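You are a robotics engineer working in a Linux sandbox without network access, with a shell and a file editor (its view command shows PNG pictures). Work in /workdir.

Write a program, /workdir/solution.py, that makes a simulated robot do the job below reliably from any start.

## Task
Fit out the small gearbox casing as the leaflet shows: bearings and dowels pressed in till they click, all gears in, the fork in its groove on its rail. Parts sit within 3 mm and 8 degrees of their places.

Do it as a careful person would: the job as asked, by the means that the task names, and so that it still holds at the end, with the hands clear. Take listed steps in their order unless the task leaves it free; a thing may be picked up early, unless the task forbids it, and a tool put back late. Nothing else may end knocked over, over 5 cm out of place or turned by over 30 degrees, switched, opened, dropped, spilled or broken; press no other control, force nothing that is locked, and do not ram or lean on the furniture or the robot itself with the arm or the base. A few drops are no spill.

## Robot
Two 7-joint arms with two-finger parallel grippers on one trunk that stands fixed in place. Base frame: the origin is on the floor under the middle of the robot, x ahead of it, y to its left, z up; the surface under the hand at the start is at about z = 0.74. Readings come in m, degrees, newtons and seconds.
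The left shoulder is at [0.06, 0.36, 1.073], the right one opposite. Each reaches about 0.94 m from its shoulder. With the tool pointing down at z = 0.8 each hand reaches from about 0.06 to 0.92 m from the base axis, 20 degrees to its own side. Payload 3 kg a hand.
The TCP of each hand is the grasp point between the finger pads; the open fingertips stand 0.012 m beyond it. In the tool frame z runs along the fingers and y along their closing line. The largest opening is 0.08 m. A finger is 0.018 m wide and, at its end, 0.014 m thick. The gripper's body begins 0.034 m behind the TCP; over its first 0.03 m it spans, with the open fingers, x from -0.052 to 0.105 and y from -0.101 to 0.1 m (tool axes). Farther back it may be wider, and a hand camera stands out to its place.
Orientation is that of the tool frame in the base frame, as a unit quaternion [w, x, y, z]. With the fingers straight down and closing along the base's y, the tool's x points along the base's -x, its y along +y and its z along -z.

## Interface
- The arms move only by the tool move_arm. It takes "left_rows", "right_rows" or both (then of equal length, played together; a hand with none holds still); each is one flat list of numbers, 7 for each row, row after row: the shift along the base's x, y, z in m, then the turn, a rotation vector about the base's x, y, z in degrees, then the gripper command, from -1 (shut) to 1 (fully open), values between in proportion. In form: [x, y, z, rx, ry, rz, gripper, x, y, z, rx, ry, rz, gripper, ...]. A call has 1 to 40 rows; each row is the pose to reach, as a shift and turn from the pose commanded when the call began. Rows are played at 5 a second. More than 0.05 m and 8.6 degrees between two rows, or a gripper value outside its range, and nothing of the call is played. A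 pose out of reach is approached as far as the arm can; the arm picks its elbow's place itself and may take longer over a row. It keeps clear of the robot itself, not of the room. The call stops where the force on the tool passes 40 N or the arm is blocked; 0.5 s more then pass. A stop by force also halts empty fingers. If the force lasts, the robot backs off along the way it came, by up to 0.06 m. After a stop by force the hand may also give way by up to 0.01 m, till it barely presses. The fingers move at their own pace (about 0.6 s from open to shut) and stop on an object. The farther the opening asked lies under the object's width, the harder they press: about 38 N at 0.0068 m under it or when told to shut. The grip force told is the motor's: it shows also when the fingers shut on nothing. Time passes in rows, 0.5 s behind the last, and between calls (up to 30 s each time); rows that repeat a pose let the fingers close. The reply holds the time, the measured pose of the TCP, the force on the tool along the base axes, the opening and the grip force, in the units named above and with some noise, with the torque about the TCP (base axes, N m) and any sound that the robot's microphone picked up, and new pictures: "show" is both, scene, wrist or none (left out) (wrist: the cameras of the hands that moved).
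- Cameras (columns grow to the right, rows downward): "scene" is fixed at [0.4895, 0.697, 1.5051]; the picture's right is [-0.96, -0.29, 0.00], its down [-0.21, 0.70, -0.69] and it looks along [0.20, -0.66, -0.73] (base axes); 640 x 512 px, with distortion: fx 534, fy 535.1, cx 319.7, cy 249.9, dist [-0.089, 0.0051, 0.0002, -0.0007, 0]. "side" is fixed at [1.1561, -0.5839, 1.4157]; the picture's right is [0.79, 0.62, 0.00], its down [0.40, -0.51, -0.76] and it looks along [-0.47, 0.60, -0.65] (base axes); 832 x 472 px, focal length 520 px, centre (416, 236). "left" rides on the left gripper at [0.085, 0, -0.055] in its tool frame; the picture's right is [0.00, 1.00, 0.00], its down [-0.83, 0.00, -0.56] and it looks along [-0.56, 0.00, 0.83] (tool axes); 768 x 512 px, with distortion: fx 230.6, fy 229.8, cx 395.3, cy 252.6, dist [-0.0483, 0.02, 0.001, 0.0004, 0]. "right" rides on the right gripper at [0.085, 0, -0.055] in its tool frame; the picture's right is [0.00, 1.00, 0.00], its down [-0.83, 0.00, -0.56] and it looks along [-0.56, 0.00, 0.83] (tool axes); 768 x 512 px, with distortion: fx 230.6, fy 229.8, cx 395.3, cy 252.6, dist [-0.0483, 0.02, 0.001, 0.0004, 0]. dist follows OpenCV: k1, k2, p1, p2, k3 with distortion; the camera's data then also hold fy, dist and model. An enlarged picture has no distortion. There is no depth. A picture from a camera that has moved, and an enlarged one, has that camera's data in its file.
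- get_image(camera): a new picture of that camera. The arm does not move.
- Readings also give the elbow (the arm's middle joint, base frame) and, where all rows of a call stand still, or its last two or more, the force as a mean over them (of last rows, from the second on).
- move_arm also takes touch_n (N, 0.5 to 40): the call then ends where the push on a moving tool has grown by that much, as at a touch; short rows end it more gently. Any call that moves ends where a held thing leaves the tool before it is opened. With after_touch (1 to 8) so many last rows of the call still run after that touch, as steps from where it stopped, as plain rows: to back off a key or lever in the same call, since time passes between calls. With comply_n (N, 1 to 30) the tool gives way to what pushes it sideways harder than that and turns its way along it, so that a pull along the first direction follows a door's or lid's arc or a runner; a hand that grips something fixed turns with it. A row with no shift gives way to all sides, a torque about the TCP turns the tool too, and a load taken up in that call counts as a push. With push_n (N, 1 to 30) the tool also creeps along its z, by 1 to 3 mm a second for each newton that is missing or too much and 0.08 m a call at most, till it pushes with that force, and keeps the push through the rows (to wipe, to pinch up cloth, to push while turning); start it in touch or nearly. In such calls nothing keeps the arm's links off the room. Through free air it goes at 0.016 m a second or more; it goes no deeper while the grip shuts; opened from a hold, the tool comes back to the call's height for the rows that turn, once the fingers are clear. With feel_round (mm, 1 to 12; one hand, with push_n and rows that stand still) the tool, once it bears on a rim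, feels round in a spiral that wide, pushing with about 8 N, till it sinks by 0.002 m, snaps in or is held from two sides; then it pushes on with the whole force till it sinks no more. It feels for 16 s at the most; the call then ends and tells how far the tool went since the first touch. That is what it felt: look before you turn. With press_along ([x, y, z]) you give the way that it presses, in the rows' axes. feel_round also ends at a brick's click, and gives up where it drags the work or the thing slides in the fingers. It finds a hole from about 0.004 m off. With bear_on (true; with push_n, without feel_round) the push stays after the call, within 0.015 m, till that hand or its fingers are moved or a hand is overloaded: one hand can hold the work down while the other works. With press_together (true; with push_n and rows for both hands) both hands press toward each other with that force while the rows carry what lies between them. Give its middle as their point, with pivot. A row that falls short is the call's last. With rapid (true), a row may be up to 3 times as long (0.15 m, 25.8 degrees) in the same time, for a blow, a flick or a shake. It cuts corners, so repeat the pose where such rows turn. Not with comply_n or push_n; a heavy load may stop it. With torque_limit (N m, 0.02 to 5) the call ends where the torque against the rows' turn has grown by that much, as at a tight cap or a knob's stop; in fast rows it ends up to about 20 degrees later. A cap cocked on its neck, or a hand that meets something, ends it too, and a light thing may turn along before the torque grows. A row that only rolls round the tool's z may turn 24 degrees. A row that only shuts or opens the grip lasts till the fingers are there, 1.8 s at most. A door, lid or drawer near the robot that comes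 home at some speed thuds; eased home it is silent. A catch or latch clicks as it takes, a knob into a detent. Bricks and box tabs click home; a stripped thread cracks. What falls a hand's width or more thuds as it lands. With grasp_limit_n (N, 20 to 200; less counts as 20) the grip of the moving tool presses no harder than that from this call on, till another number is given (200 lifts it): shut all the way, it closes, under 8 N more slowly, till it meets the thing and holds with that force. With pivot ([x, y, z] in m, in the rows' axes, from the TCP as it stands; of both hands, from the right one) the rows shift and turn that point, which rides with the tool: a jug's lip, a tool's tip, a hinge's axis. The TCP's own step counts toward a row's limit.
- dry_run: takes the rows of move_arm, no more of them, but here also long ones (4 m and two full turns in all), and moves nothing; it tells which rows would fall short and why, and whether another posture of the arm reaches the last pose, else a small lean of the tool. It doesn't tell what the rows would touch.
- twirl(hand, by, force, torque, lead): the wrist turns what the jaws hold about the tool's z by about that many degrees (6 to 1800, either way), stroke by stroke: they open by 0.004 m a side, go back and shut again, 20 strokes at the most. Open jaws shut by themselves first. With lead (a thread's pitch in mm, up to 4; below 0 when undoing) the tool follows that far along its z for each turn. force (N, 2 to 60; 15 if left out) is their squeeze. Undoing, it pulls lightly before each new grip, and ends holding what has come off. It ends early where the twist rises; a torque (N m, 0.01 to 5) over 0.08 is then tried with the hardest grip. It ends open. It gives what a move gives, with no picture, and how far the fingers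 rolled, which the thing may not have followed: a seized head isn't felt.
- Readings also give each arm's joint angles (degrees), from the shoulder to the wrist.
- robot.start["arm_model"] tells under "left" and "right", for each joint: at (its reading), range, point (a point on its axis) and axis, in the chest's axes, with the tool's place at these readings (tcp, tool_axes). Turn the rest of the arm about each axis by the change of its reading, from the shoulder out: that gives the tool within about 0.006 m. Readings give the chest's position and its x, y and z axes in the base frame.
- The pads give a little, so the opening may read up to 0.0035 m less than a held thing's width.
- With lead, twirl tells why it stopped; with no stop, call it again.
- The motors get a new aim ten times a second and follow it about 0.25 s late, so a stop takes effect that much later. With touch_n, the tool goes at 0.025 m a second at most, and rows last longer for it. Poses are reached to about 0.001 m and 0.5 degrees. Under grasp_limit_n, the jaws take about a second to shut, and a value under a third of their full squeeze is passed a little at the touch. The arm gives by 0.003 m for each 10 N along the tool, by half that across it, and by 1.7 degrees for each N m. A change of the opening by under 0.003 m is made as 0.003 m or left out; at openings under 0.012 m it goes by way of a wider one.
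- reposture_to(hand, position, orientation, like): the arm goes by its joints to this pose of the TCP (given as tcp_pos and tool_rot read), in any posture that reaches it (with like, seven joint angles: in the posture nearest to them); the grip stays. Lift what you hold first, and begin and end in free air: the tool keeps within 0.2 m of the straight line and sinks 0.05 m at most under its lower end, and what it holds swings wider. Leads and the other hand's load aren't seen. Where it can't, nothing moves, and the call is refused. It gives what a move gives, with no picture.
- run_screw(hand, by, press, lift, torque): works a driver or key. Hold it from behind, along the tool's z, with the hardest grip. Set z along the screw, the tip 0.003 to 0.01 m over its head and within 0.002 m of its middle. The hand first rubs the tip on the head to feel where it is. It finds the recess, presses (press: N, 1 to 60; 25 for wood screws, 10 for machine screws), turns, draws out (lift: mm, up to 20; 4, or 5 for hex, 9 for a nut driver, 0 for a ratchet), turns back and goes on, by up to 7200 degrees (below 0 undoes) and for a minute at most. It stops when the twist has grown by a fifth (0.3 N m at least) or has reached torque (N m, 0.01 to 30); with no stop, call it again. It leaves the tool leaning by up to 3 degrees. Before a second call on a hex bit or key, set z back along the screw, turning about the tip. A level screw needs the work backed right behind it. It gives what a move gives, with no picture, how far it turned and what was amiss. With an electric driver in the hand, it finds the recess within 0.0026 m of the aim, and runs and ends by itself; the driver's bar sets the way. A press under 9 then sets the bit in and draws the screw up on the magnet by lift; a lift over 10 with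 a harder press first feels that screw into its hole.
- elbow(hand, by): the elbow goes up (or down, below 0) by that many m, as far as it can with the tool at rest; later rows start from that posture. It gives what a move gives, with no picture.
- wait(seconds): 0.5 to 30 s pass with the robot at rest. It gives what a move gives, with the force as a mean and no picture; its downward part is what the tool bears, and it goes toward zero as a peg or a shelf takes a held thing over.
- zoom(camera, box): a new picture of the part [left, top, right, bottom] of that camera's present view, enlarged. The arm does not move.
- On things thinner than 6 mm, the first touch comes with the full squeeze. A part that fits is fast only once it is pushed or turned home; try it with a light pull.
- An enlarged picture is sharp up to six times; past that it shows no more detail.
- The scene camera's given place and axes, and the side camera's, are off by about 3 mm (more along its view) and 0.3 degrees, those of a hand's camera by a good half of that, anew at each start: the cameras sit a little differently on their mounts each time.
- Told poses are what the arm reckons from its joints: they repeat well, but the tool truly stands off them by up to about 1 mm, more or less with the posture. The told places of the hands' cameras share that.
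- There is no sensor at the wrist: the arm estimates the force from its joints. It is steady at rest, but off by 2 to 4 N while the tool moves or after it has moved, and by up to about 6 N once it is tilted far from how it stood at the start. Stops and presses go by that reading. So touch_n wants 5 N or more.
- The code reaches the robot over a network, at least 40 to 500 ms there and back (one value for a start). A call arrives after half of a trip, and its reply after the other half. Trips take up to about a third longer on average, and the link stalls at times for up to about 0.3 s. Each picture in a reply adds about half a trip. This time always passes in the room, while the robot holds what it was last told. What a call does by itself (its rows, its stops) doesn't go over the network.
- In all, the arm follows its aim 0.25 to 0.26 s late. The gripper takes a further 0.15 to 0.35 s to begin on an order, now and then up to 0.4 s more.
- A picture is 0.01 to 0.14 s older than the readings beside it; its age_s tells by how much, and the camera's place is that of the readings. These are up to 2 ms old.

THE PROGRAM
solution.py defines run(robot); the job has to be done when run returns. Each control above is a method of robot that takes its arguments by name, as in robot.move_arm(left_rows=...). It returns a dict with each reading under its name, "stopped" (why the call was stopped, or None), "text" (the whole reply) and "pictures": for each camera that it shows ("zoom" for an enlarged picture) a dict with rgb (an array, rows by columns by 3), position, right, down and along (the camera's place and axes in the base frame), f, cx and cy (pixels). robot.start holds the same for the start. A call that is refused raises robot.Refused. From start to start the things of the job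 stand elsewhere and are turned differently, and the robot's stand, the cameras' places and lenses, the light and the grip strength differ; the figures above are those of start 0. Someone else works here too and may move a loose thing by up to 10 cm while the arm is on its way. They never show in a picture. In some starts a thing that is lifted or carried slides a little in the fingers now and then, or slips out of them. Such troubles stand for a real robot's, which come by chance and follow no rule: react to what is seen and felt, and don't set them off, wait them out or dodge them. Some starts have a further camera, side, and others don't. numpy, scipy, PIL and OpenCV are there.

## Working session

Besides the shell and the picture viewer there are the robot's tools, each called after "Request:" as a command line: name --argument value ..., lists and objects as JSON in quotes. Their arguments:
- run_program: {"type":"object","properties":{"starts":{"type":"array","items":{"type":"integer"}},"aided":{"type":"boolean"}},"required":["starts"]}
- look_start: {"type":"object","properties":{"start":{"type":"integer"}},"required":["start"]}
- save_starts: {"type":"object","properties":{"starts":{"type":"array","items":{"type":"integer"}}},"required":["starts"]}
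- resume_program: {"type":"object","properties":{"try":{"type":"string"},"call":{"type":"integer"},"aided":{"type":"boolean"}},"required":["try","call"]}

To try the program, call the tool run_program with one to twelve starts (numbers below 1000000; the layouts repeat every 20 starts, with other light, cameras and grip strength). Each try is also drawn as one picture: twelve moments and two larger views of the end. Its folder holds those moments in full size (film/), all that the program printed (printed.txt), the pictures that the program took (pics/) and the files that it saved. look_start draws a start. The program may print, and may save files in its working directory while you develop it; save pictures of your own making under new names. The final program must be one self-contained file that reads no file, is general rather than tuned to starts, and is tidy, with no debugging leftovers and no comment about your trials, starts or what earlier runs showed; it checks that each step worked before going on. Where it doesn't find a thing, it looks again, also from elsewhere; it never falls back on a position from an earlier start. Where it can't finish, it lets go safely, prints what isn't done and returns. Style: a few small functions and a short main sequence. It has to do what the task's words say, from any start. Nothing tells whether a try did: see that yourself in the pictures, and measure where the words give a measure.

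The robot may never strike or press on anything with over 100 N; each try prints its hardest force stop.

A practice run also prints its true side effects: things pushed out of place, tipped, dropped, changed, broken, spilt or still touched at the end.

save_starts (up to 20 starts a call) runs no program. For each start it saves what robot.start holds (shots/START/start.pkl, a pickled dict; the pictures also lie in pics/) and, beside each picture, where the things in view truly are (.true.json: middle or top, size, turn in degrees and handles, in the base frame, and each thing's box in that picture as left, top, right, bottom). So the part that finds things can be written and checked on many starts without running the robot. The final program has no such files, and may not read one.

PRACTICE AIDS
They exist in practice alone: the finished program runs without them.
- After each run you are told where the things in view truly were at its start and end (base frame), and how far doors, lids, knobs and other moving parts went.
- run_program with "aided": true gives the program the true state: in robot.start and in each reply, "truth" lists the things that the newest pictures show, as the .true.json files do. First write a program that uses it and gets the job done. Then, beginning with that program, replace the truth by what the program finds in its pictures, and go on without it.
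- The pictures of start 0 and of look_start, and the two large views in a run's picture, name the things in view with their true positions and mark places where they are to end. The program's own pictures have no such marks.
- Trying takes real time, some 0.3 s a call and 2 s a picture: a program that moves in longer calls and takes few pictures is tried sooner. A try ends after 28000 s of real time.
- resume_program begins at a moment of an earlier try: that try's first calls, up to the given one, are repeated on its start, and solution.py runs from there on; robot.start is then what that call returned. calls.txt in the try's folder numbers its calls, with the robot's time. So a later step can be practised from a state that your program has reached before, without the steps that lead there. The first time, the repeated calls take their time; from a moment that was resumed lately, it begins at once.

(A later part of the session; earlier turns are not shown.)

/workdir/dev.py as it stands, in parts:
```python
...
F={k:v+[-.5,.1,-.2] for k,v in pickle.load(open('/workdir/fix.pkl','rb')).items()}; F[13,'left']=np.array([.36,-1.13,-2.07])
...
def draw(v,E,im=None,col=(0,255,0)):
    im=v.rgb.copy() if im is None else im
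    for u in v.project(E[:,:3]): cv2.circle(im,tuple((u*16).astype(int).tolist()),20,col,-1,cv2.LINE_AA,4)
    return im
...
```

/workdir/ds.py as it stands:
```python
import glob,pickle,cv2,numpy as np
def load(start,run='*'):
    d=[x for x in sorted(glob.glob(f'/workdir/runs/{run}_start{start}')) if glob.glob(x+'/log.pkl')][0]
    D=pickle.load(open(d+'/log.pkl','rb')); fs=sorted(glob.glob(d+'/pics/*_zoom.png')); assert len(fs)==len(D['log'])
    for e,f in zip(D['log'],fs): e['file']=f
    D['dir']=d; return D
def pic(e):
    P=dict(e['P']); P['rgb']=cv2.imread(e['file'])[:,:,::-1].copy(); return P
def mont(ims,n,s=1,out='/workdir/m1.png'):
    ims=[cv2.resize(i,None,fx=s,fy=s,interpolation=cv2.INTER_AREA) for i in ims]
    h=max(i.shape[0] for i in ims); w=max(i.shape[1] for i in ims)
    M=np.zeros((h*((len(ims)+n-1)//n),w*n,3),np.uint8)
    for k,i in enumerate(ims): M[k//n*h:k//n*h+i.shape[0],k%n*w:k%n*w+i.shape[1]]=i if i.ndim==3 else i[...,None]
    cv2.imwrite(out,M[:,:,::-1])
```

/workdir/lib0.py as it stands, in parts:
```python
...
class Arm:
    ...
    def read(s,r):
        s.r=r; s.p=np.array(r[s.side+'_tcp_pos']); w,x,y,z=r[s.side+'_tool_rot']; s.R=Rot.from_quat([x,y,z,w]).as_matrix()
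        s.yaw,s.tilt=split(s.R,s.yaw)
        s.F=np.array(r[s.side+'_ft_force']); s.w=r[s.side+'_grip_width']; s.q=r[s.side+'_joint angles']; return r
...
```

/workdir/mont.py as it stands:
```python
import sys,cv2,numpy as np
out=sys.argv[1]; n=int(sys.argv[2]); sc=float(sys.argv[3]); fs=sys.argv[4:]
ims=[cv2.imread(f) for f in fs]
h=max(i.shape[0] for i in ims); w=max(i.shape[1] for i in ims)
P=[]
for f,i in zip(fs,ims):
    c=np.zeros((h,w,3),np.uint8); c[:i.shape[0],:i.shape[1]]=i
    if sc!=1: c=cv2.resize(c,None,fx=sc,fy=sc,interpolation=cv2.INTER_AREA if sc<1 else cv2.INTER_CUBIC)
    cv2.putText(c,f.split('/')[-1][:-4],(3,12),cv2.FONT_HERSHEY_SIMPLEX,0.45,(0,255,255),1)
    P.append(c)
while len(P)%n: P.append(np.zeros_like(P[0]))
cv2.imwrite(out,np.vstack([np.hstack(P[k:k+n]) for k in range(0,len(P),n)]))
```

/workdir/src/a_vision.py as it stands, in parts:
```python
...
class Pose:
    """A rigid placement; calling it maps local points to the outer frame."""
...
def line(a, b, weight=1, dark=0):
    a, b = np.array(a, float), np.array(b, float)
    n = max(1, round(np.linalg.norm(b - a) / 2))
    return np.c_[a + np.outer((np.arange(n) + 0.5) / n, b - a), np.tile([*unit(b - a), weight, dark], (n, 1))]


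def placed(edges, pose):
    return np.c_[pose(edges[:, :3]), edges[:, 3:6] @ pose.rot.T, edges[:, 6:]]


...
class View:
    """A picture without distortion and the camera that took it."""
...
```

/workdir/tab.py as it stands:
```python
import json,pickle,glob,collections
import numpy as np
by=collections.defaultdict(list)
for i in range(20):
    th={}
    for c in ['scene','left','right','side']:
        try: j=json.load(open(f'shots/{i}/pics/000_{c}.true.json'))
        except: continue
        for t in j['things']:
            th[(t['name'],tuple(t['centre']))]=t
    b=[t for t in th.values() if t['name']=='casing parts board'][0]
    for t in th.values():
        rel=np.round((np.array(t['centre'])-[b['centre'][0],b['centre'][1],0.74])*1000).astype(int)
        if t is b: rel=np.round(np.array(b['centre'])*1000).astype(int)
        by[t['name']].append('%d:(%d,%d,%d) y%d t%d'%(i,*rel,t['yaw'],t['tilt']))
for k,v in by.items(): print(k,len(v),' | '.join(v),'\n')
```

```bash
cd /workdir; cat solution.py; ls runs; cat runs/008_start19/printed.txt | cut -c1-400 | head -60; python tab.py | cut -c1-260 | head -60
```

```text
import sys,pickle; sys.path.insert(0,'/workdir')
from lib0 import *
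def run(robot):
    A={'left':Arm(robot,'left'),'right':Arm(robot,'right')}; log=[]
    T={(t['name'],tuple(t['centre'])):t for t in robot.start['truth']}
    def note(tag,a,P,t=None):
        for u in a.r.get('truth',[]): T[(u['name'],tuple(u['centre']))]=u
        log.append(dict(tag=tag,side=a.side,w=a.w,t=t,q=a.q,P={k:v for k,v in P.items() if k!='rgb'}))
    def box(a,b,tag):
        r=robot.zoom(camera=a.side,box=b); note(tag,a,r['pictures']['zoom'])
    B=np.array([t for t in T.values() if t['name']=='casing parts board'][0]['centre'][:2])
    for a in A.values(): box(a,[245,250,545,450],'fingers')
    park={'left':[0.36,0.46,1.02],'right':[0.36,-0.46,1.02]}
    A['left'].go(park['left'],0,(0,0))
    for side,ys in (('right',(-0.37,-0.14,0.06)),('left',(0.06,0.28,0.5))):
        a=A[side]
        for y in ys:
            a.camto([B[0]-0.11,B[1]+y,1.03],0); box(a,[185,20,605,300],'survey')
        a.go(park[side],0,(0,0))
    parts=[t for t in T.values() if t['name'].split()[-1] in('magnet','wheel','layshaft','gear','shaft','fork','rail','bearing','dowel') and abs(t['centre'][1]-B[1])<0.65]
    seen=[];P=[]
    for t in parts:
        if all(np.linalg.norm(np.array(t['centre'])-s)>0.012 for s in seen): seen.append(np.array(t['centre'])); P.append(t)
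    for side,sg in (('right',1),('left',-1)):
        a=A[side]
        for t in sorted((t for t in P if (t['centre'][1]<0.0)==(side=='right')),key=lambda t:sg*t['centre'][1]):
            c=np.array(t['centre']); top=min(t['foot_top_z'][1],c[2]+0.051)
            a.camto([c[0]-0.05,c[1],0.975],0); P_=a.zoom(c,0.16); note('wide',a,P_,t)
            for yaw in (0,90*sg):
                z=max(top+0.05,0.84)
                a.go([c[0],c[1],z],yaw,(0,0),hold=1,w=0.05); P_=a.zoom(c,max(t['size'])*1.1+0.03); note('near',a,P_,t)
            a.go([c[0],c[1],0.9])
        for yaw in (0,90*sg,180*sg):
            a.go([B[0]+0.035,B[1],0.88],yaw,(0,0),hold=1,w=0.08); box(a,[185,20,605,300],'casing')
        box(a,[245,250,545,450],'fingers')
        a.go([B[0],B[1]-0.1*sg,0.95],90*sg); a.go(park[side],0,(0,0))
    pickle.dump(dict(log=log,B=B,parts=P),open('log.pkl','wb')); print(len(P),len(log),a.r['clock'])
002_start14
003_start19
004_start19
005_start19
006_start19
007_start19
008_start19
010_start0
010_start15
010_start4
010_start9
011_start1
011_start11
011_start13
011_start16
011_start17
011_start18
011_start5
011_start7
011_start8
drive [525.9 -90.3 880.7] [ 1.9  2.3 -5.4] 0.014 ['row 1 (left hand): the force on the too']
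stopped in row 8 (left hand): the force on the tool changed by as much as was asked; the commanded pose now lies on the row's line, as far along as the tool got
drive [526.2 -90.7 878. ] [-0.1 -1.  -5.5] 0.014 ['row 8 (left hand): the force on the too']
([0.525, -0.091, 0.812], 0, -47.0)
fork [ 469.8 -393.8  764.4] [ 0.7 -1.9  0.7] 0.0198 []
 t 248.2 p [ 525.6 -163.9  889.9] yaw -89.7 tilt [0.2 0.1] F [ 1.2 -2.4 -1.2] w 0.0198 gf 41.8 q [20.4, 9.9, 2.4, 136.4, -0.1, 33.8, 112.5] ['stops so far: 2, the hardest at 40 N']
every row is in reach
 t 250.6 p [ 526.6 -163.2  889.8] yaw -90.4 tilt [18.  0.] F [ 1.5 -0.4 -1.4] w 0.0198 gf 42.2 q [11.6, 9.3, 9.3, 138.8, 32.3, 29.5, 83.1] ['stops so far: 2, the hardest at 40 N']
 t 253.7 p [ 525.7 -160.   836.3] yaw -90.4 tilt [17.9  0.1] F [ 2.5 -2.4 -1.5] w 0.0198 gf 42.1 q [11.4, 17.4, 10.9, 137.7, 36.7, 22.8, 78.3] ['stops so far: 2, the hardest at 40 N']
slide [ 526.8 -141.8  834.4] [-0.1 -0.7 -3.3] 0.0198 ['row 1 (right hand): the force on the to']
down [ 526.5 -140.8  834.4] [ 2.1 -0.4 -1.9] 0.0198 ['row 3 (right hand): the force on the to']
([0.525, -0.12, 0.826], 2, -90.0)
rail [ 525.2 -133.7  927.3] [ 0.9 -1.3 -1.4] 0.009 ['row 1 (left hand): the force on the too']
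([0.524, -0.184, 0.784], 130, -161.0) ([0.525, -0.118, 0.826], 2, -89.0)
ring magnet 20 0:(-77,-2,17) y-132 t0 | 1:(-98,-157,17) y155 t0 | 2:(10,-182,17) y139 t0 | 3:(-74,74,17) y-66 t0 | 4:(-80,53,17) y-150 t0 | 5:(-75,-86,17) y-73 t0 | 6:(-95,-121,17) y-115 t0 | 7:(-80,-98,17) y141 t0 | 8:(-102,-177,17) y125 t0 | 9:(-75,-94,17) y

final drive wheel 20 0:(-5,373,32) y78 t38 | 1:(-22,375,32) y104 t38 | 2:(-25,353,35) y-90 t0 | 3:(-55,255,49) y-90 t0 | 4:(-54,319,49) y-133 t1 | 5:(-55,255,49) y-90 t0 | 6:(-89,364,32) y34 t38 | 7:(-55,255,49) y-90 t0 | 8:(-114,266,47) y-91 t0 | 9:(-113,305,

two-gear layshaft 20 0:(50,175,51) y-90 t0 | 1:(-107,93,49) y-58 t0 | 2:(109,181,49) y120 t0 | 3:(50,175,51) y-90 t0 | 4:(50,175,51) y-90 t0 | 5:(110,176,50) y28 t8 | 6:(-109,-8,49) y-170 t0 | 7:(50,175,51) y-90 t0 | 8:(108,179,51) y179 t3 | 9:(-105,45,49) y10

reverse gear 20 0:(85,-170,18) y-90 t0 | 1:(105,-179,18) y72 t0 | 2:(61,-178,18) y-153 t0 | 3:(82,-188,18) y2 t0 | 4:(85,-170,18) y-90 t0 | 5:(-85,-18,18) y-23 t0 | 6:(78,-157,18) y-147 t0 | 7:(93,-187,18) y78 t0 | 8:(85,-170,18) y-90 t0 | 9:(103,-208,18) y-96

grooved drive shaft 20 0:(60,265,64) y-90 t0 | 1:(73,339,50) y-135 t0 | 2:(73,334,50) y118 t0 | 3:(5,354,50) y117 t0 | 4:(45,517,17) y5 t86 | 5:(-38,349,50) y93 t0 | 6:(38,354,50) y91 t0 | 7:(0,333,50) y141 t0 | 8:(60,265,64) y-90 t0 | 9:(29,348,50) y-155 t0 |

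bronze selector fork 20 0:(27,-356,11) y147 t18 | 1:(36,-243,23) y-115 t18 | 2:(36,-337,14) y-92 t1 | 3:(101,-293,22) y170 t18 | 4:(20,-373,11) y16 t18 | 5:(15,-336,14) y-146 t1 | 6:(-8,-337,11) y11 t18 | 7:(42,-279,23) y35 t18 | 8:(63,-347,11) y-3 t18 | 9:(58

selector rail 20 0:(-60,165,57) y-90 t0 | 1:(-60,165,57) y-90 t0 | 2:(-60,165,57) y-90 t0 | 3:(-60,165,57) y-90 t0 | 4:(-60,165,57) y-90 t0 | 5:(-60,165,57) y-90 t0 | 6:(-60,165,57) y-90 t0 | 7:(-60,165,57) y-90 t0 | 8:(-60,165,57) y-90 t0 | 9:(-60,165,57) y-9

red-sealed bearing 20 0:(-91,-138,18) y-170 t0 | 1:(20,-170,18) y-90 t0 | 2:(-89,0,18) y-1 t0 | 3:(-88,-27,18) y176 t0 | 4:(-95,-25,18) y-101 t0 | 5:(-97,70,18) y55 t0 | 6:(20,-170,18) y-90 t0 | 7:(-91,1,18) y76 t0 | 8:(20,-170,18) y-90 t0 | 9:(20,-170,18) y-9

small sealed bearing 40 0:(-93,-81,17) y162 t0 | 0:(-35,-190,17) y-90 t0 | 1:(-83,3,17) y140 t0 | 1:(-85,-206,17) y75 t0 | 2:(-101,-210,17) y-176 t0 | 2:(-109,113,17) y-51 t0 | 3:(-91,-130,17) y-138 t0 | 3:(17,-169,17) y-52 t0 | 4:(-99,-137,17) y107 t0 | 4:(-4

locating dowel 40 0:(87,-377,5) y-57 t90 | 0:(-60,-348,5) y-17 t90 | 1:(-16,-238,17) y60 t90 | 1:(61,-340,5) y61 t90 | 2:(-53,-370,5) y-107 t90 | 2:(83,-287,17) y20 t90 | 3:(-13,-404,5) y128 t90 | 3:(-72,-348,5) y-69 t90 | 4:(-42,-422,5) y-72 t90 | 4:(42,-291,

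casing parts board 20 0:(690,0,756) y-90 t0 | 1:(540,50,756) y-90 t0 | 2:(590,-50,756) y-90 t0 | 3:(640,50,756) y-90 t0 | 4:(540,20,756) y-90 t0 | 5:(590,50,756) y-90 t0 | 6:(590,50,756) y-90 t0 | 7:(640,-100,756) y-90 t0 | 8:(590,0,756) y-90 t0 | 9:(490,100,7

small gearbox casing 20 0:(33,1,45) y-90 t0 | 1:(33,1,45) y-90 t0 | 2:(33,1,45) y-90 t0 | 3:(33,1,45) y-90 t0 | 4:(33,1,45) y-90 t0 | 5:(33,1,45) y-90 t0 | 6:(33,1,45) y-90 t0 | 7:(33,1,45) y-90 t0 | 8:(33,1,45) y-90 t0 | 9:(33,1,45) y-90 t0 | 10:(33,1,45) y-9

gearbox leaflet 8 1:(337,-65,133) y-84 t0 | 4:(292,-114,133) y-96 t0 | 9:(314,-70,133) y-89 t0 | 11:(322,-40,133) y-101 t0 | 14:(343,-13,133) y-90 t0 | 16:(338,2,133) y-94 t0 | 18:(289,-92,133) y-97 t0 | 19:(338,-58,133) y-100 t0 
```

View /workdir/start0/pics/000_scene.png

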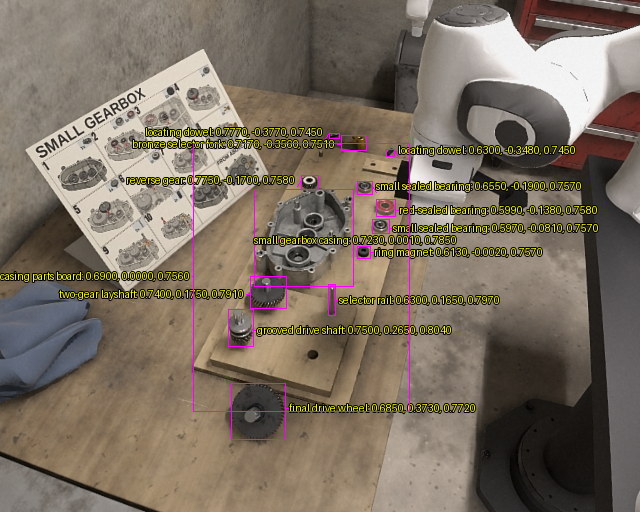

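```bash
cd /workdir; python tab.py | grep -E "dowel|fork|wheel|drive shaft|board|layshaft" | sed 's/ | /|/g'; cat tab.py; grep -h -i -E "reach|short|posture" runs/00[2-8]*/printed.txt | cut -c1-500 | sort | uniq | head -20
```

```text
final drive wheel 20 0:(-5,373,32) y78 t38|1:(-22,375,32) y104 t38|2:(-25,353,35) y-90 t0|3:(-55,255,49) y-90 t0|4:(-54,319,49) y-133 t1|5:(-55,255,49) y-90 t0|6:(-89,364,32) y34 t38|7:(-55,255,49) y-90 t0|8:(-114,266,47) y-91 t0|9:(-113,305,48) y-30 t7|10:(-38,349,32) y-45 t38|11:(-121,350,33) y-151 t37|12:(-25,320,49) y93 t4|13:(-55,255,49) y-90 t0|14:(-32,356,35) y27 t0|15:(-111,361,32) y-16 t38|16:(-55,255,49) y-90 t0|17:(16,361,35) y121 t0|18:(67,356,32) y-9 t38|19:(-111,313,47) y59 t0 
two-gear layshaft 20 0:(50,175,51) y-90 t0|1:(-107,93,49) y-58 t0|2:(109,181,49) y120 t0|3:(50,175,51) y-90 t0|4:(50,175,51) y-90 t0|5:(110,176,50) y28 t8|6:(-109,-8,49) y-170 t0|7:(50,175,51) y-90 t0|8:(108,179,51) y179 t3|9:(-105,45,49) y103 t0|10:(50,175,51) y-90 t0|11:(50,175,51) y-90 t0|12:(50,175,51) y-90 t0|13:(-101,61,49) y59 t0|14:(50,175,51) y-90 t0|15:(50,175,51) y-90 t0|16:(107,183,51) y45 t3|17:(50,175,51) y-90 t0|18:(50,175,51) y-90 t0|19:(50,175,51) y-90 t0 
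grooved drive shaft 20 0:(60,265,64) y-90 t0|1:(73,339,50) y-135 t0|2:(73,334,50) y118 t0|3:(5,354,50) y117 t0|4:(45,517,17) y5 t86|5:(-38,349,50) y93 t0|6:(38,354,50) y91 t0|7:(0,333,50) y141 t0|8:(60,265,64) y-90 t0|9:(29,348,50) y-155 t0|10:(60,265,64) y-90 t0|11:(32,346,50) y-12 t0|12:(-119,250,62) y81 t0|13:(-50,344,50) y136 t0|14:(131,512,17) y120 t86|15:(92,541,17) y-34 t86|16:(12,360,50) y-72 t0|17:(60,265,64) y-90 t0|18:(60,265,64) y-90 t0|19:(6,335,50) y-58 t0 
bronze selector fork 20 0:(27,-356,11) y147 t18|1:(36,-243,23) y-115 t18|2:(36,-337,14) y-92 t1|3:(101,-293,22) y170 t18|4:(20,-373,11) y16 t18|5:(15,-336,14) y-146 t1|6:(-8,-337,11) y11 t18|7:(42,-279,23) y35 t18|8:(63,-347,11) y-3 t18|9:(58,-336,14) y-103 t1|10:(61,-359,11) y78 t18|11:(40,-298,23) y-2 t18|12:(90,-255,25) y-90 t5|13:(80,-337,14) y-14 t1|14:(-42,-357,11) y50 t18|15:(71,-330,18) y144 t34|16:(-18,-339,14) y-140 t1|17:(37,-335,14) y176 t1|18:(-5,-369,11) y4 t18|19:(-34,-353,11) y35 t18 
locating dowel 40 0:(87,-377,5) y-57 t90|0:(-60,-348,5) y-17 t90|1:(-16,-238,17) y60 t90|1:(61,-340,5) y61 t90|2:(-53,-370,5) y-107 t90|2:(83,-287,17) y20 t90|3:(-13,-404,5) y128 t90|3:(-72,-348,5) y-69 t90|4:(-42,-422,5) y-72 t90|4:(42,-291,17) y12 t90|5:(-43,-237,17) y90 t90|5:(19,-277,17) y-14 t90|6:(107,-387,5) y-13 t90|6:(59,-269,17) y-68 t90|7:(-10,-246,17) y-177 t90|7:(-2,-347,5) y-118 t90|8:(-32,-229,17) y-36 t90|8:(6,-285,17) y151 t90|9:(109,-270,17) y162 t90|9:(-34,-299,17) y73 t90|10:(-85,-363,5) y-177 t90|10:(4,-296,17) y-10 t90|11:(-63,-233,17) y37 t90|11:(83,-348,5) y-5 t90|12:(72,-384,5) y177 t90|12:(42,-284,17) y-44 t90|13:(-91,-316,17) y-8 t90|13:(-47,-348,5) y-27 t90|14:(112,-381,5) y-74 t90|14:(35,-291,17) y145 t90|15:(-82,-231,17) y-130 t90|15:(-49,-319,17) y50 t90|16:(-81,-225,17) y167 t90|16:(0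,-258,17) y-94 t90|17:(110,-236,17) y-80 t90|17:(-35,-270,23) y-90 t0|18:(48,-231,17) y128 t90|18:(98,-348,5) y95 t90|19:(112,-259,17) y63 t90|19:(20,-280,17) y-111 t90 
casing parts board 20 0:(690,0,756) y-90 t0|1:(540,50,756) y-90 t0|2:(590,-50,756) y-90 t0|3:(640,50,756) y-90 t0|4:(540,20,756) y-90 t0|5:(590,50,756) y-90 t0|6:(590,50,756) y-90 t0|7:(640,-100,756) y-90 t0|8:(590,0,756) y-90 t0|9:(490,100,756) y-90 t0|10:(540,-100,756) y-90 t0|11:(640,100,756) y-90 t0|12:(590,100,756) y-90 t0|13:(640,0,756) y-90 t0|14:(590,-50,756) y-90 t0|15:(640,-50,756) y-90 t0|16:(590,-50,756) y-90 t0|17:(690,0,756) y-90 t0|18:(640,70,756) y-90 t0|19:(490,-50,756) y-90 t0 
import json,pickle,glob,collections
import numpy as np
by=collections.defaultdict(list)
for i in range(20):
    th={}
    for c in ['scene','left','right','side']:
        try: j=json.load(open(f'shots/{i}/pics/000_{c}.true.json'))
        except: continue
        for t in j['things']:
            th[(t['name'],tuple(t['centre']))]=t
    b=[t for t in th.values() if t['name']=='casing parts board'][0]
    for t in th.values():
        rel=np.round((np.array(t['centre'])-[b['centre'][0],b['centre'][1],0.74])*1000).astype(int)
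        if t is b: rel=np.round(np.array(b['centre'])*1000).astype(int)
        by[t['name']].append('%d:(%d,%d,%d) y%d t%d'%(i,*rel,t['yaw'],t['tilt']))
for k,v in by.items(): print(k,len(v),' | '.join(v),'\n')
every row is in reach
```

```bash
cd /workdir; python - <<'E'
import pickle,numpy as np
d=pickle.load(open('shots/0/start.pkl','rb'))
print(d.keys()); print(d['arm_model']); print(d['text'][:1500])
for k,p in d['pictures'].items(): print(k,{a:(b if a!='rgb' else b.shape) for a,b in p.items()})
E
ls runs/008_start19 runs/008_start19/film; tail -5 runs/008_start19/calls.txt | cut -c1-300
```

```text
dict_keys(['stopped', 'text', 'clock', 'left_tcp_pos', 'left_tool_rot', 'left_ft_force', 'left_moment', 'left_grip_width', 'left_grasp_force', 'left_joint angles', 'left_elbow', 'right_tcp_pos', 'right_tool_rot', 'right_ft_force', 'right_moment', 'right_grip_width', 'right_grasp_force', 'right_joint angles', 'right_elbow', 'chest position', 'chest axes', 'pictures', 'arm_model'])
{'left': {'at': [19.37, -7.17, 5.51, 136.15, 0.86, 50.96, 24.26], 'range': [[-164.0, 164.0], [-99.0, 99.0], [-164.0, 164.0], [6.0, 174.0], [-164.0, 164.0], [-33.0, 179.0], [-209.0, 119.0]], 'point': [[0.06, 0.36, 0.0], [0.06, 0.36, 0.0], [0.0228, 0.3731, 0.3135], [0.097, 0.3386, 0.3238], [0.4158, 0.1934, 0.1462], [0.4158, 0.1934, 0.1462], [0.4961, 0.1572, 0.0392]], 'axis': [[0.0, 0.0, -1.0], [0.3316, 0.9434, 0.0], [0.1178, -0.0414, -0.9922], [0.4199, 0.9075, 0.012], [-0.7083, 0.3194, 0.6295], [0.4114, 0.9115, 0.0004], [-0.0006, -0.0001, 1.0]], 'slides': [False, False, False, False, False, False, False], 'tcp': [0.4962, 0.1573, -0.0608], 'tool_axes': [[-1.0, 0.0005, -0.0006], [0.0005, 1.0, 0.0001], [0.0006, 0.0001, -1.0]]}, 'right': {'at': [5.19, -3.4, 3.0, 118.08, 0.19, 65.3, 8.09], 'range':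 [[-164.0, 164.0], [-99.0, 99.0], [-164.0, 164.0], [6.0, 174.0], [-164.0, 164.0], [-33.0, 179.0], [-209.0, 119.0]], 'point': [[0.06, -0.36, 0.0], [0.06, -0.36, 0.0], [0.0413, -0.3617, 0.3154], [0.1229, -0.35, 0.3203], [0.5024, -0.2957, 0.2349], [0.5024, -0.2957, 0.2349], [0.5895, -0.2833, 0.1279]], 'axis': [[0.0, 0.0, 1.0], [-0.0904, 0.9959, 0.0], [-0.0591, -0.0054, 0.9982], [-0.1423, 0.9898, -0.0031], [0.8996, 0.128, -0.4176], [-0.1409, 0.99, -0.0001], [0.0002, 0.0, -1.0]], 'slides': [False, False, False, False, False, False, False], 'tcp': [0.5895, -0.2833, 0.0279], 'tool_axes': [[-1.0, -0.0002, -0.0002], [-0.0002, 1.0, 0.0], [0.0002, 0.0, -1.0]]}}
clock: 0.0
left_tcp_pos: [0.4963, 0.1573, 1.0124]
left_tool_rot: [0.0, 0.0, 1.0, 0.0]
left_ft_force: [0.0, 0.0, 0.0]
left_moment: [0.0, 0.0, 0.0]
left_grip_width: 0.08
left_grasp_force: 0.0
left_joint angles: [19.4, -7.2, 5.5, 136.2, 0.9, 51.0, 24.3]
left_elbow: [0.0969, 0.3388, 1.3969]
right_tcp_pos: [0.5895, -0.2835, 1.1008]
right_tool_rot: [0.0, 0.0, 1.0, 0.0]
right_ft_force: [0.0, 0.0, 0.0]
right_moment: [0.0, 0.0, 0.0]
right_grip_width: 0.08
right_grasp_force: 0.1
right_joint angles: [5.2, -3.4, 3.0, 118.1, 0.2, 65.3, 8.1]
right_elbow: [0.1232, -0.35, 1.393]
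chest position: [0.0, 0.0, 1.0729]
chest axes: [[1.0, 0.0, 0.0], [0.0, 1.0, 0.0], [0.0, 0.0, 1.0]]
scene {'position': array([0.4895, 0.697 , 1.5051]), 'right': array([-0.9582, -0.2861,  0.    ]), 'down': array([-0.2079,  0.6962, -0.687 ]), 'along': array([ 0.1966, -0.6583, -0.7266]), 'f': 534.0, 'cx': 319.7, 'cy': 249.9, 'fy': 535.1, 'dist': array([-0.089 ,  0.0051,  0.0002, -0.0007,  0.    ]), 'model': 'radial', 'age_s': 0.044, 'rgb': (512, 640, 3)}
right {'position': array([ 0.5039, -0.2833,  1.1559]), 'right': array([0.e+00, 1.e+00, 3.e-04]), 'down': array([ 8.270e-01, -2.000e-04,  5.622e-01]), 'along': array([ 5.622e-01,  3.000e-04, -8.270e-01]), 'f': 230.6, 'cx': 395.3, 'cy': 252.6, 'fy': 229.8, 'dist': array([-0.0483,  0.02  ,  0.001 ,  0.0004,  0.    ]), 'model': 'radial', 'age_s': 0.024, 'rgb': (512, 768, 3)}
left {'position': array([0.4117, 0.1577, 1.0676]), 'right': array([6.e-04, 1.e+00, 5.e-04]), 'down': array([ 8.265e-01, -8.000e-04,  5.630e-01]), 'along': array([ 5.630e-01,  1.000e-04, -8.265e-01]), 'f': 230.6, 'cx': 395.3, 'cy': 252.6, 'fy': 229.8, 'dist': array([-0.0483,  0.02  ,  0.001 ,  0.0004,  0.    ]), 'model': 'radial', 'age_s': 0.031, 'rgb': (512, 768, 3)}
side {'position': array([ 1.1561, -0.5839,  1.4157]), 'right': array([0.7853, 0.6191, 0.    ]), 'down': array([ 0.3999, -0.5072, -0.7635]), 'along': array([-0.4727,  0.5995, -0.6459]), 'f': 520.2, 'cx': 416.0, 'cy': 236.0, 'age_s': 0.018, 'rgb': (472, 832, 3)}
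runs/008_start19:
calls.txt
film
film.png
pics
printed.txt
solution.py

runs/008_start19/film:
00_110s.png
01_123s.png
02_131s.png
03_148s.png
04_167s.png
05_177s.png
06_198s.png
07_208s.png
08_232s.png
09_262s.png
10_276s.png
11_294s.png
169 285.8 s zoom
170 287.4 s move_arm
171 289.0 s move_arm
172 290.1 s move_arm
173 293.7 s move_arm
```

```bash
cd /workdir; python - <<'E'
import pickle,json,glob,numpy as np
for i in range(20):
    d=pickle.load(open(f'shots/{i}/start.pkl','rb')); p=d['pictures']['left']
    print(i,d['chest position'],np.array(d['chest axes']).round(3)[0],d['arm_model']['left']['point'][0],d['left_joint angles'],p['f'],p['cx'],p['cy'],p['rgb'].shape)
seen=set()
for i in range(20):
  for f in glob.glob(f'shots/{i}/pics/*.true.json'):
    for t in json.load(open(f))['things']:
        if t['name'] not in seen or (t['name']=='gearbox leaflet' and i in(4,18) and 'scene' in f):
            seen.add(t['name']); print(i,{k:v for k,v in t.items() if k in('name','centre','size','yaw','tilt','foot_top_z','mass')})
E
```

```text
0 [0.0, 0.0, 1.0729] [1. 0. 0.] [0.06, 0.36, 0.0] [19.4, -7.2, 5.5, 136.2, 0.9, 51.0, 24.3] 230.6 395.3 252.6 (512, 768, 3)
1 [0.0002, 0.0001, 1.0731] [1. 0. 0.] [0.06, 0.36, 0.0] [9.6, 10.1, 5.0, 107.4, -0.9, 62.4, 15.1] 230.6 395.3 252.6 (512, 768, 3)
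2 [0.0001, -0.0002, 1.0729] [1. 0. 0.] [0.06, 0.36, 0.0] [11.7, 6.8, 5.4, 106.1, -0.6, 67.2, 17.5] 230.6 395.3 252.6 (512, 768, 3)
3 [0.0001, -0.0, 1.0732] [1. 0. 0.] [0.06, 0.36, 0.0] [5.8, -6.7, 4.2, 129.1, 0.6, 57.6, 9.6] 230.6 395.3 252.6 (512, 768, 3)
4 [0.0001, -0.0002, 1.073] [1. 0. 0.] [0.06, 0.36, 0.0] [12.6, -18.3, 8.8, 133.7, 3.1, 64.4, 19.7] 230.6 395.3 252.6 (512, 768, 3)
5 [0.0001, -0.0001, 1.0729] [1. 0. 0.] [0.06, 0.36, 0.0] [7.8, -15.0, 8.0, 131.2, 2.3, 63.7, 14.5] 230.6 395.3 252.6 (512, 768, 3)
6 [-0.0, -0.0, 1.0729] [1. 0. 0.] [0.06, 0.36, 0.0] [6.6, -7.1, 4.1, 134.9, 0.6, 52.2, 10.3] 230.6 395.3 252.6 (512, 768, 3)
7 [0.0, 0.0002, 1.0729] [1. 0. 0.] [0.06, 0.36, 0.0] [34.9, -10.9, 7.9, 133.5, 1.8, 57.2, 41.7] 230.6 395.3 252.6 (512, 768, 3)
8 [0.0001, -0.0, 1.073] [1. 0. 0.] [0.06, 0.36, 0.0] [11.7, 4.8, 5.7, 113.0, -0.5, 62.3, 17.6] 230.6 395.3 252.6 (512, 768, 3)
9 [0.0, 0.0001, 1.0729] [1. 0. 0.] [0.06, 0.36, 0.0] [3.1, -17.5, 4.4, 139.3, 1.6, 58.2, 6.4] 230.6 395.3 252.6 (512, 768, 3)
10 [-0.0, 0.0002, 1.0731] [1. 0. 0.] [0.06, 0.36, 0.0] [19.3, 16.7, 4.2, 95.0, -1.3, 68.3, 23.8] 230.6 395.3 252.6 (512, 768, 3)
11 [-0.0, 0.0, 1.0728] [1. 0. 0.] [0.06, 0.36, 0.0] [4.1, -28.0, 3.9, 150.0, 2.1, 58.0, 6.4] 230.6 395.3 252.6 (512, 768, 3)
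12 [-0.0001, -0.0001, 1.073] [1. 0. 0.] [0.06, 0.36, 0.0] [2.9, -17.5, 3.7, 142.3, 1.4, 55.1, 5.7] 230.6 395.3 252.6 (512, 768, 3)
13 [-0.0002, -0.0001, 1.0728] [1. 0. 0.] [0.06, 0.36, 0.0] [19.3, -5.6, 4.6, 131.8, 0.6, 53.8, 23.6] 230.6 395.3 252.6 (512, 768, 3)
14 [0.0001, 0.0001, 1.0732] [1. 0. 0.] [0.06, 0.36, 0.0] [13.1, 15.7, 6.4, 98.3, -1.9, 66.1, 20.0] 230.6 395.3 252.6 (512, 768, 3)
15 [0.0003, -0.0, 1.073] [1. 0. 0.] [0.06, 0.36, 0.0] [9.3, 13.6, 5.4, 109.8, -1.5, 56.6, 15.4] 230.6 395.3 252.6 (512, 768, 3)
16 [-0.0002, -0.0001, 1.0728] [1. 0. 0.] [0.06, 0.36, 0.0] [12.2, 10.1, 7.0, 102.0, -1.3, 68.2, 19.7] 230.6 395.3 252.6 (512, 768, 3)
17 [-0.0001, -0.0, 1.0727] [1. 0. 0.] [0.06, 0.36, 0.0] [11.7, 7.1, 6.3, 115.3, -0.9, 57.6, 18.4] 230.6 395.3 252.6 (512, 768, 3)
18 [0.0001, 0.0, 1.0732] [1. 0. 0.] [0.06, 0.36, 0.0] [9.6, -11.8, 6.1, 129.1, 1.4, 62.6, 15.0] 230.6 395.3 252.6 (512, 768, 3)
19 [-0.0001, 0.0, 1.073] [1. 0. 0.] [0.06, 0.36, 0.0] [21.0, 7.0, 6.9, 121.1, -1.1, 52.0, 28.6] 230.6 395.3 252.6 (512, 768, 3)
0 {'name': 'ring magnet', 'centre': [0.613, -0.002, 0.757], 'size': [0.022, 0.022, 0.01], 'yaw': -132.0, 'tilt': 0, 'foot_top_z': [0.752, 0.762]}
0 {'name': 'final drive wheel', 'centre': [0.685, 0.373, 0.772], 'size': [0.077, 0.077, 0.071], 'yaw': 78.0, 'tilt': 38, 'foot_top_z': [0.717, 0.828]}
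0 {'name': 'two-gear layshaft', 'centre': [0.74, 0.175, 0.791], 'size': [0.057, 0.057, 0.075], 'yaw': -90.0, 'tilt': 0, 'foot_top_z': [0.754, 0.829]}
0 {'name': 'reverse gear', 'centre': [0.775, -0.17, 0.758], 'size': [0.033, 0.033, 0.012], 'yaw': -90.0, 'tilt': 0, 'foot_top_z': [0.752, 0.764]}
0 {'name': 'grooved drive shaft', 'centre': [0.75, 0.265, 0.804], 'size': [0.036, 0.035, 0.101], 'yaw': -90.0, 'tilt': 0, 'foot_top_z': [0.754, 0.855]}
0 {'name': 'bronze selector fork', 'centre': [0.717, -0.356, 0.751], 'size': [0.061, 0.04, 0.028], 'yaw': 147.0, 'tilt': 18, 'foot_top_z': [0.728, 0.773]}
0 {'name': 'selector rail', 'centre': [0.63, 0.165, 0.797], 'size': [0.01, 0.01, 0.09], 'yaw': -90.0, 'tilt': 0, 'foot_top_z': [0.752, 0.842]}
0 {'name': 'red-sealed bearing', 'centre': [0.599, -0.138, 0.758], 'size': [0.04, 0.04, 0.012], 'yaw': -170.0, 'tilt': 0, 'foot_top_z': [0.752, 0.764]}
0 {'name': 'small sealed bearing', 'centre': [0.597, -0.081, 0.757], 'size': [0.032, 0.032, 0.01], 'yaw': 162.0, 'tilt': 0, 'foot_top_z': [0.752, 0.762]}
0 {'name': 'locating dowel', 'centre': [0.777, -0.377, 0.745], 'size': [0.01, 0.01, 0.022], 'yaw': -57.0, 'tilt': 90, 'foot_top_z': [0.74, 0.75]}
0 {'name': 'casing parts board', 'centre': [0.69, 0.0, 0.756], 'size': [0.64, 0.26, 0.033], 'yaw': -90.0, 'tilt': 0, 'foot_top_z': [0.74, 0.773]}
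0 {'name': 'small gearbox casing', 'centre': [0.723, 0.001, 0.785], 'size': [0.243, 0.161, 0.066], 'yaw': -90.0, 'tilt': 0, 'foot_top_z': [0.752, 0.818]}
1 {'name': 'gearbox leaflet', 'centre': [0.877, -0.015, 0.873], 'size': [0.42, 0.193, 0.265], 'yaw': -84.0, 'tilt': 0, 'foot_top_z': [0.74, 1.005]}
4 {'name': 'gearbox leaflet', 'centre': [0.832, -0.094, 0.873], 'size': [0.42, 0.193, 0.265], 'yaw': -96.0, 'tilt': 0, 'foot_top_z': [0.74, 1.005]}
18 {'name': 'gearbox leaflet', 'centre': [0.929, -0.022, 0.873], 'size': [0.42, 0.193, 0.265], 'yaw': -97.0, 'tilt': 0, 'foot_top_z': [0.74, 1.005]}
```

```bash
cd /workdir; python mont.py m1.png 2 0.8 shots/4/pics/000_scene.png shots/18/pics/000_scene.png shots/4/pics/000_right.png shots/18/pics/000_right.png
```

```text
(no output)
```

View /workdir/m1.png

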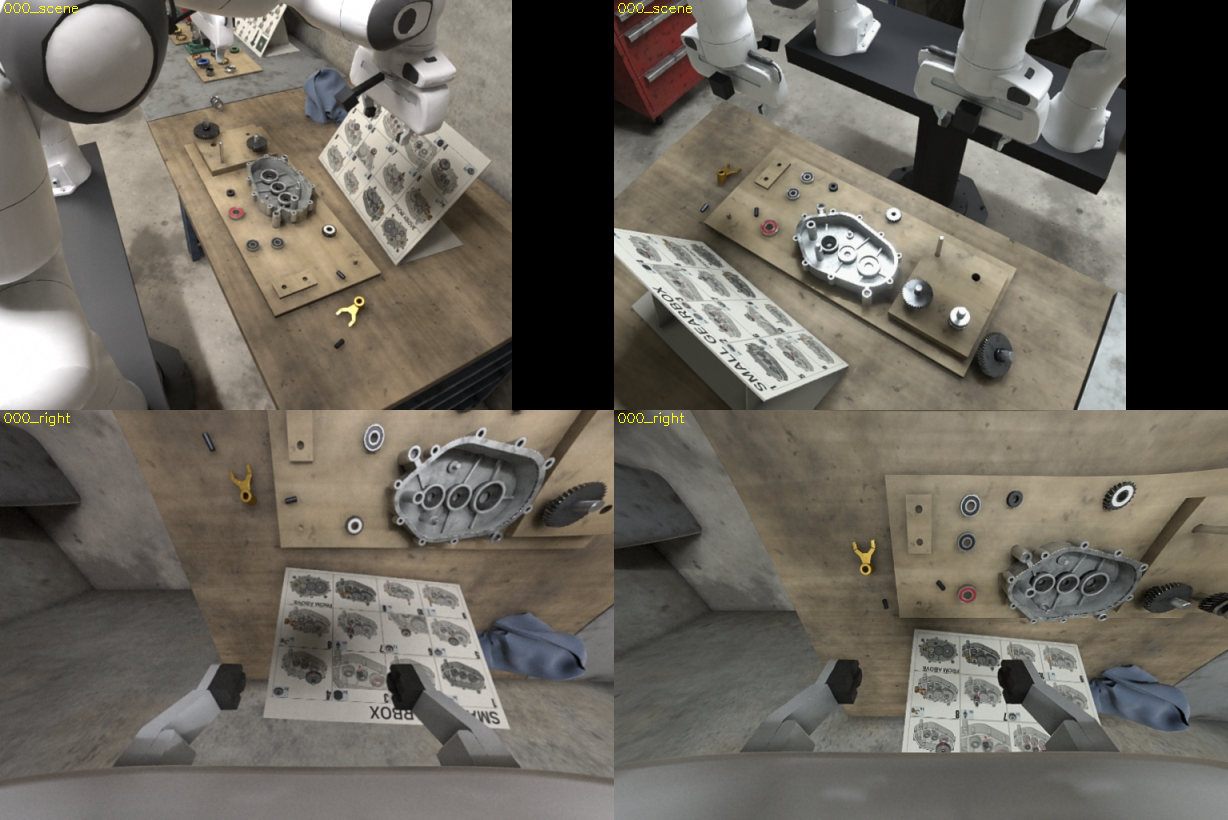

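```bash
cd /workdir
cat > build.py <<'E'
import glob,sys
final='final' in sys.argv
txt=''.join(open(f).read() for f in sorted(glob.glob('/workdir/src/[a-h]_*.py')))
if final: txt=''.join(l for l in txt.splitlines(True) if not l.rstrip().endswith('#D'))
else:
    txt+=open('/workdir/src/z_debug.py').read()
    for a in sys.argv[1:]: txt+='\n'+open(a).read()
open('/workdir/solution.py','w').write(txt); compile(txt,'solution.py','exec'); print(txt.count('\n'),'lines')
E
python - <<'E'
exec(open('/workdir/dev.py').read())
# overlay WALL on a near-nadir casing picture
L=[e for e in ds.load(0)['log'] if e['tag']=='casing']
ims=[]
for e in L[:2]:
    v=View(ds.pic(e),F[0,e['side']]); B=ds.load(0)['B']*1000
    p,q=fit([v],CASING,Pose([B[0]+35,B[1]+5,740]),(2,2,2,.3,.3,1)); print(p.pos,q)
    W=np.array(WALL,float); E_=np.vstack([line((*a,55.7),(*b,55.7)) for a,b in zip(W,np.roll(W,-1,0))])
    ims.append(draw(v,placed(E_,p)))
ds.mont(ims,2,1)
E
```

```text
[723.93375616   5.13644533 739.59482122] 0.5412202188821477
[724.437409     4.73444548 739.41652363] 0.5214592717292847
```

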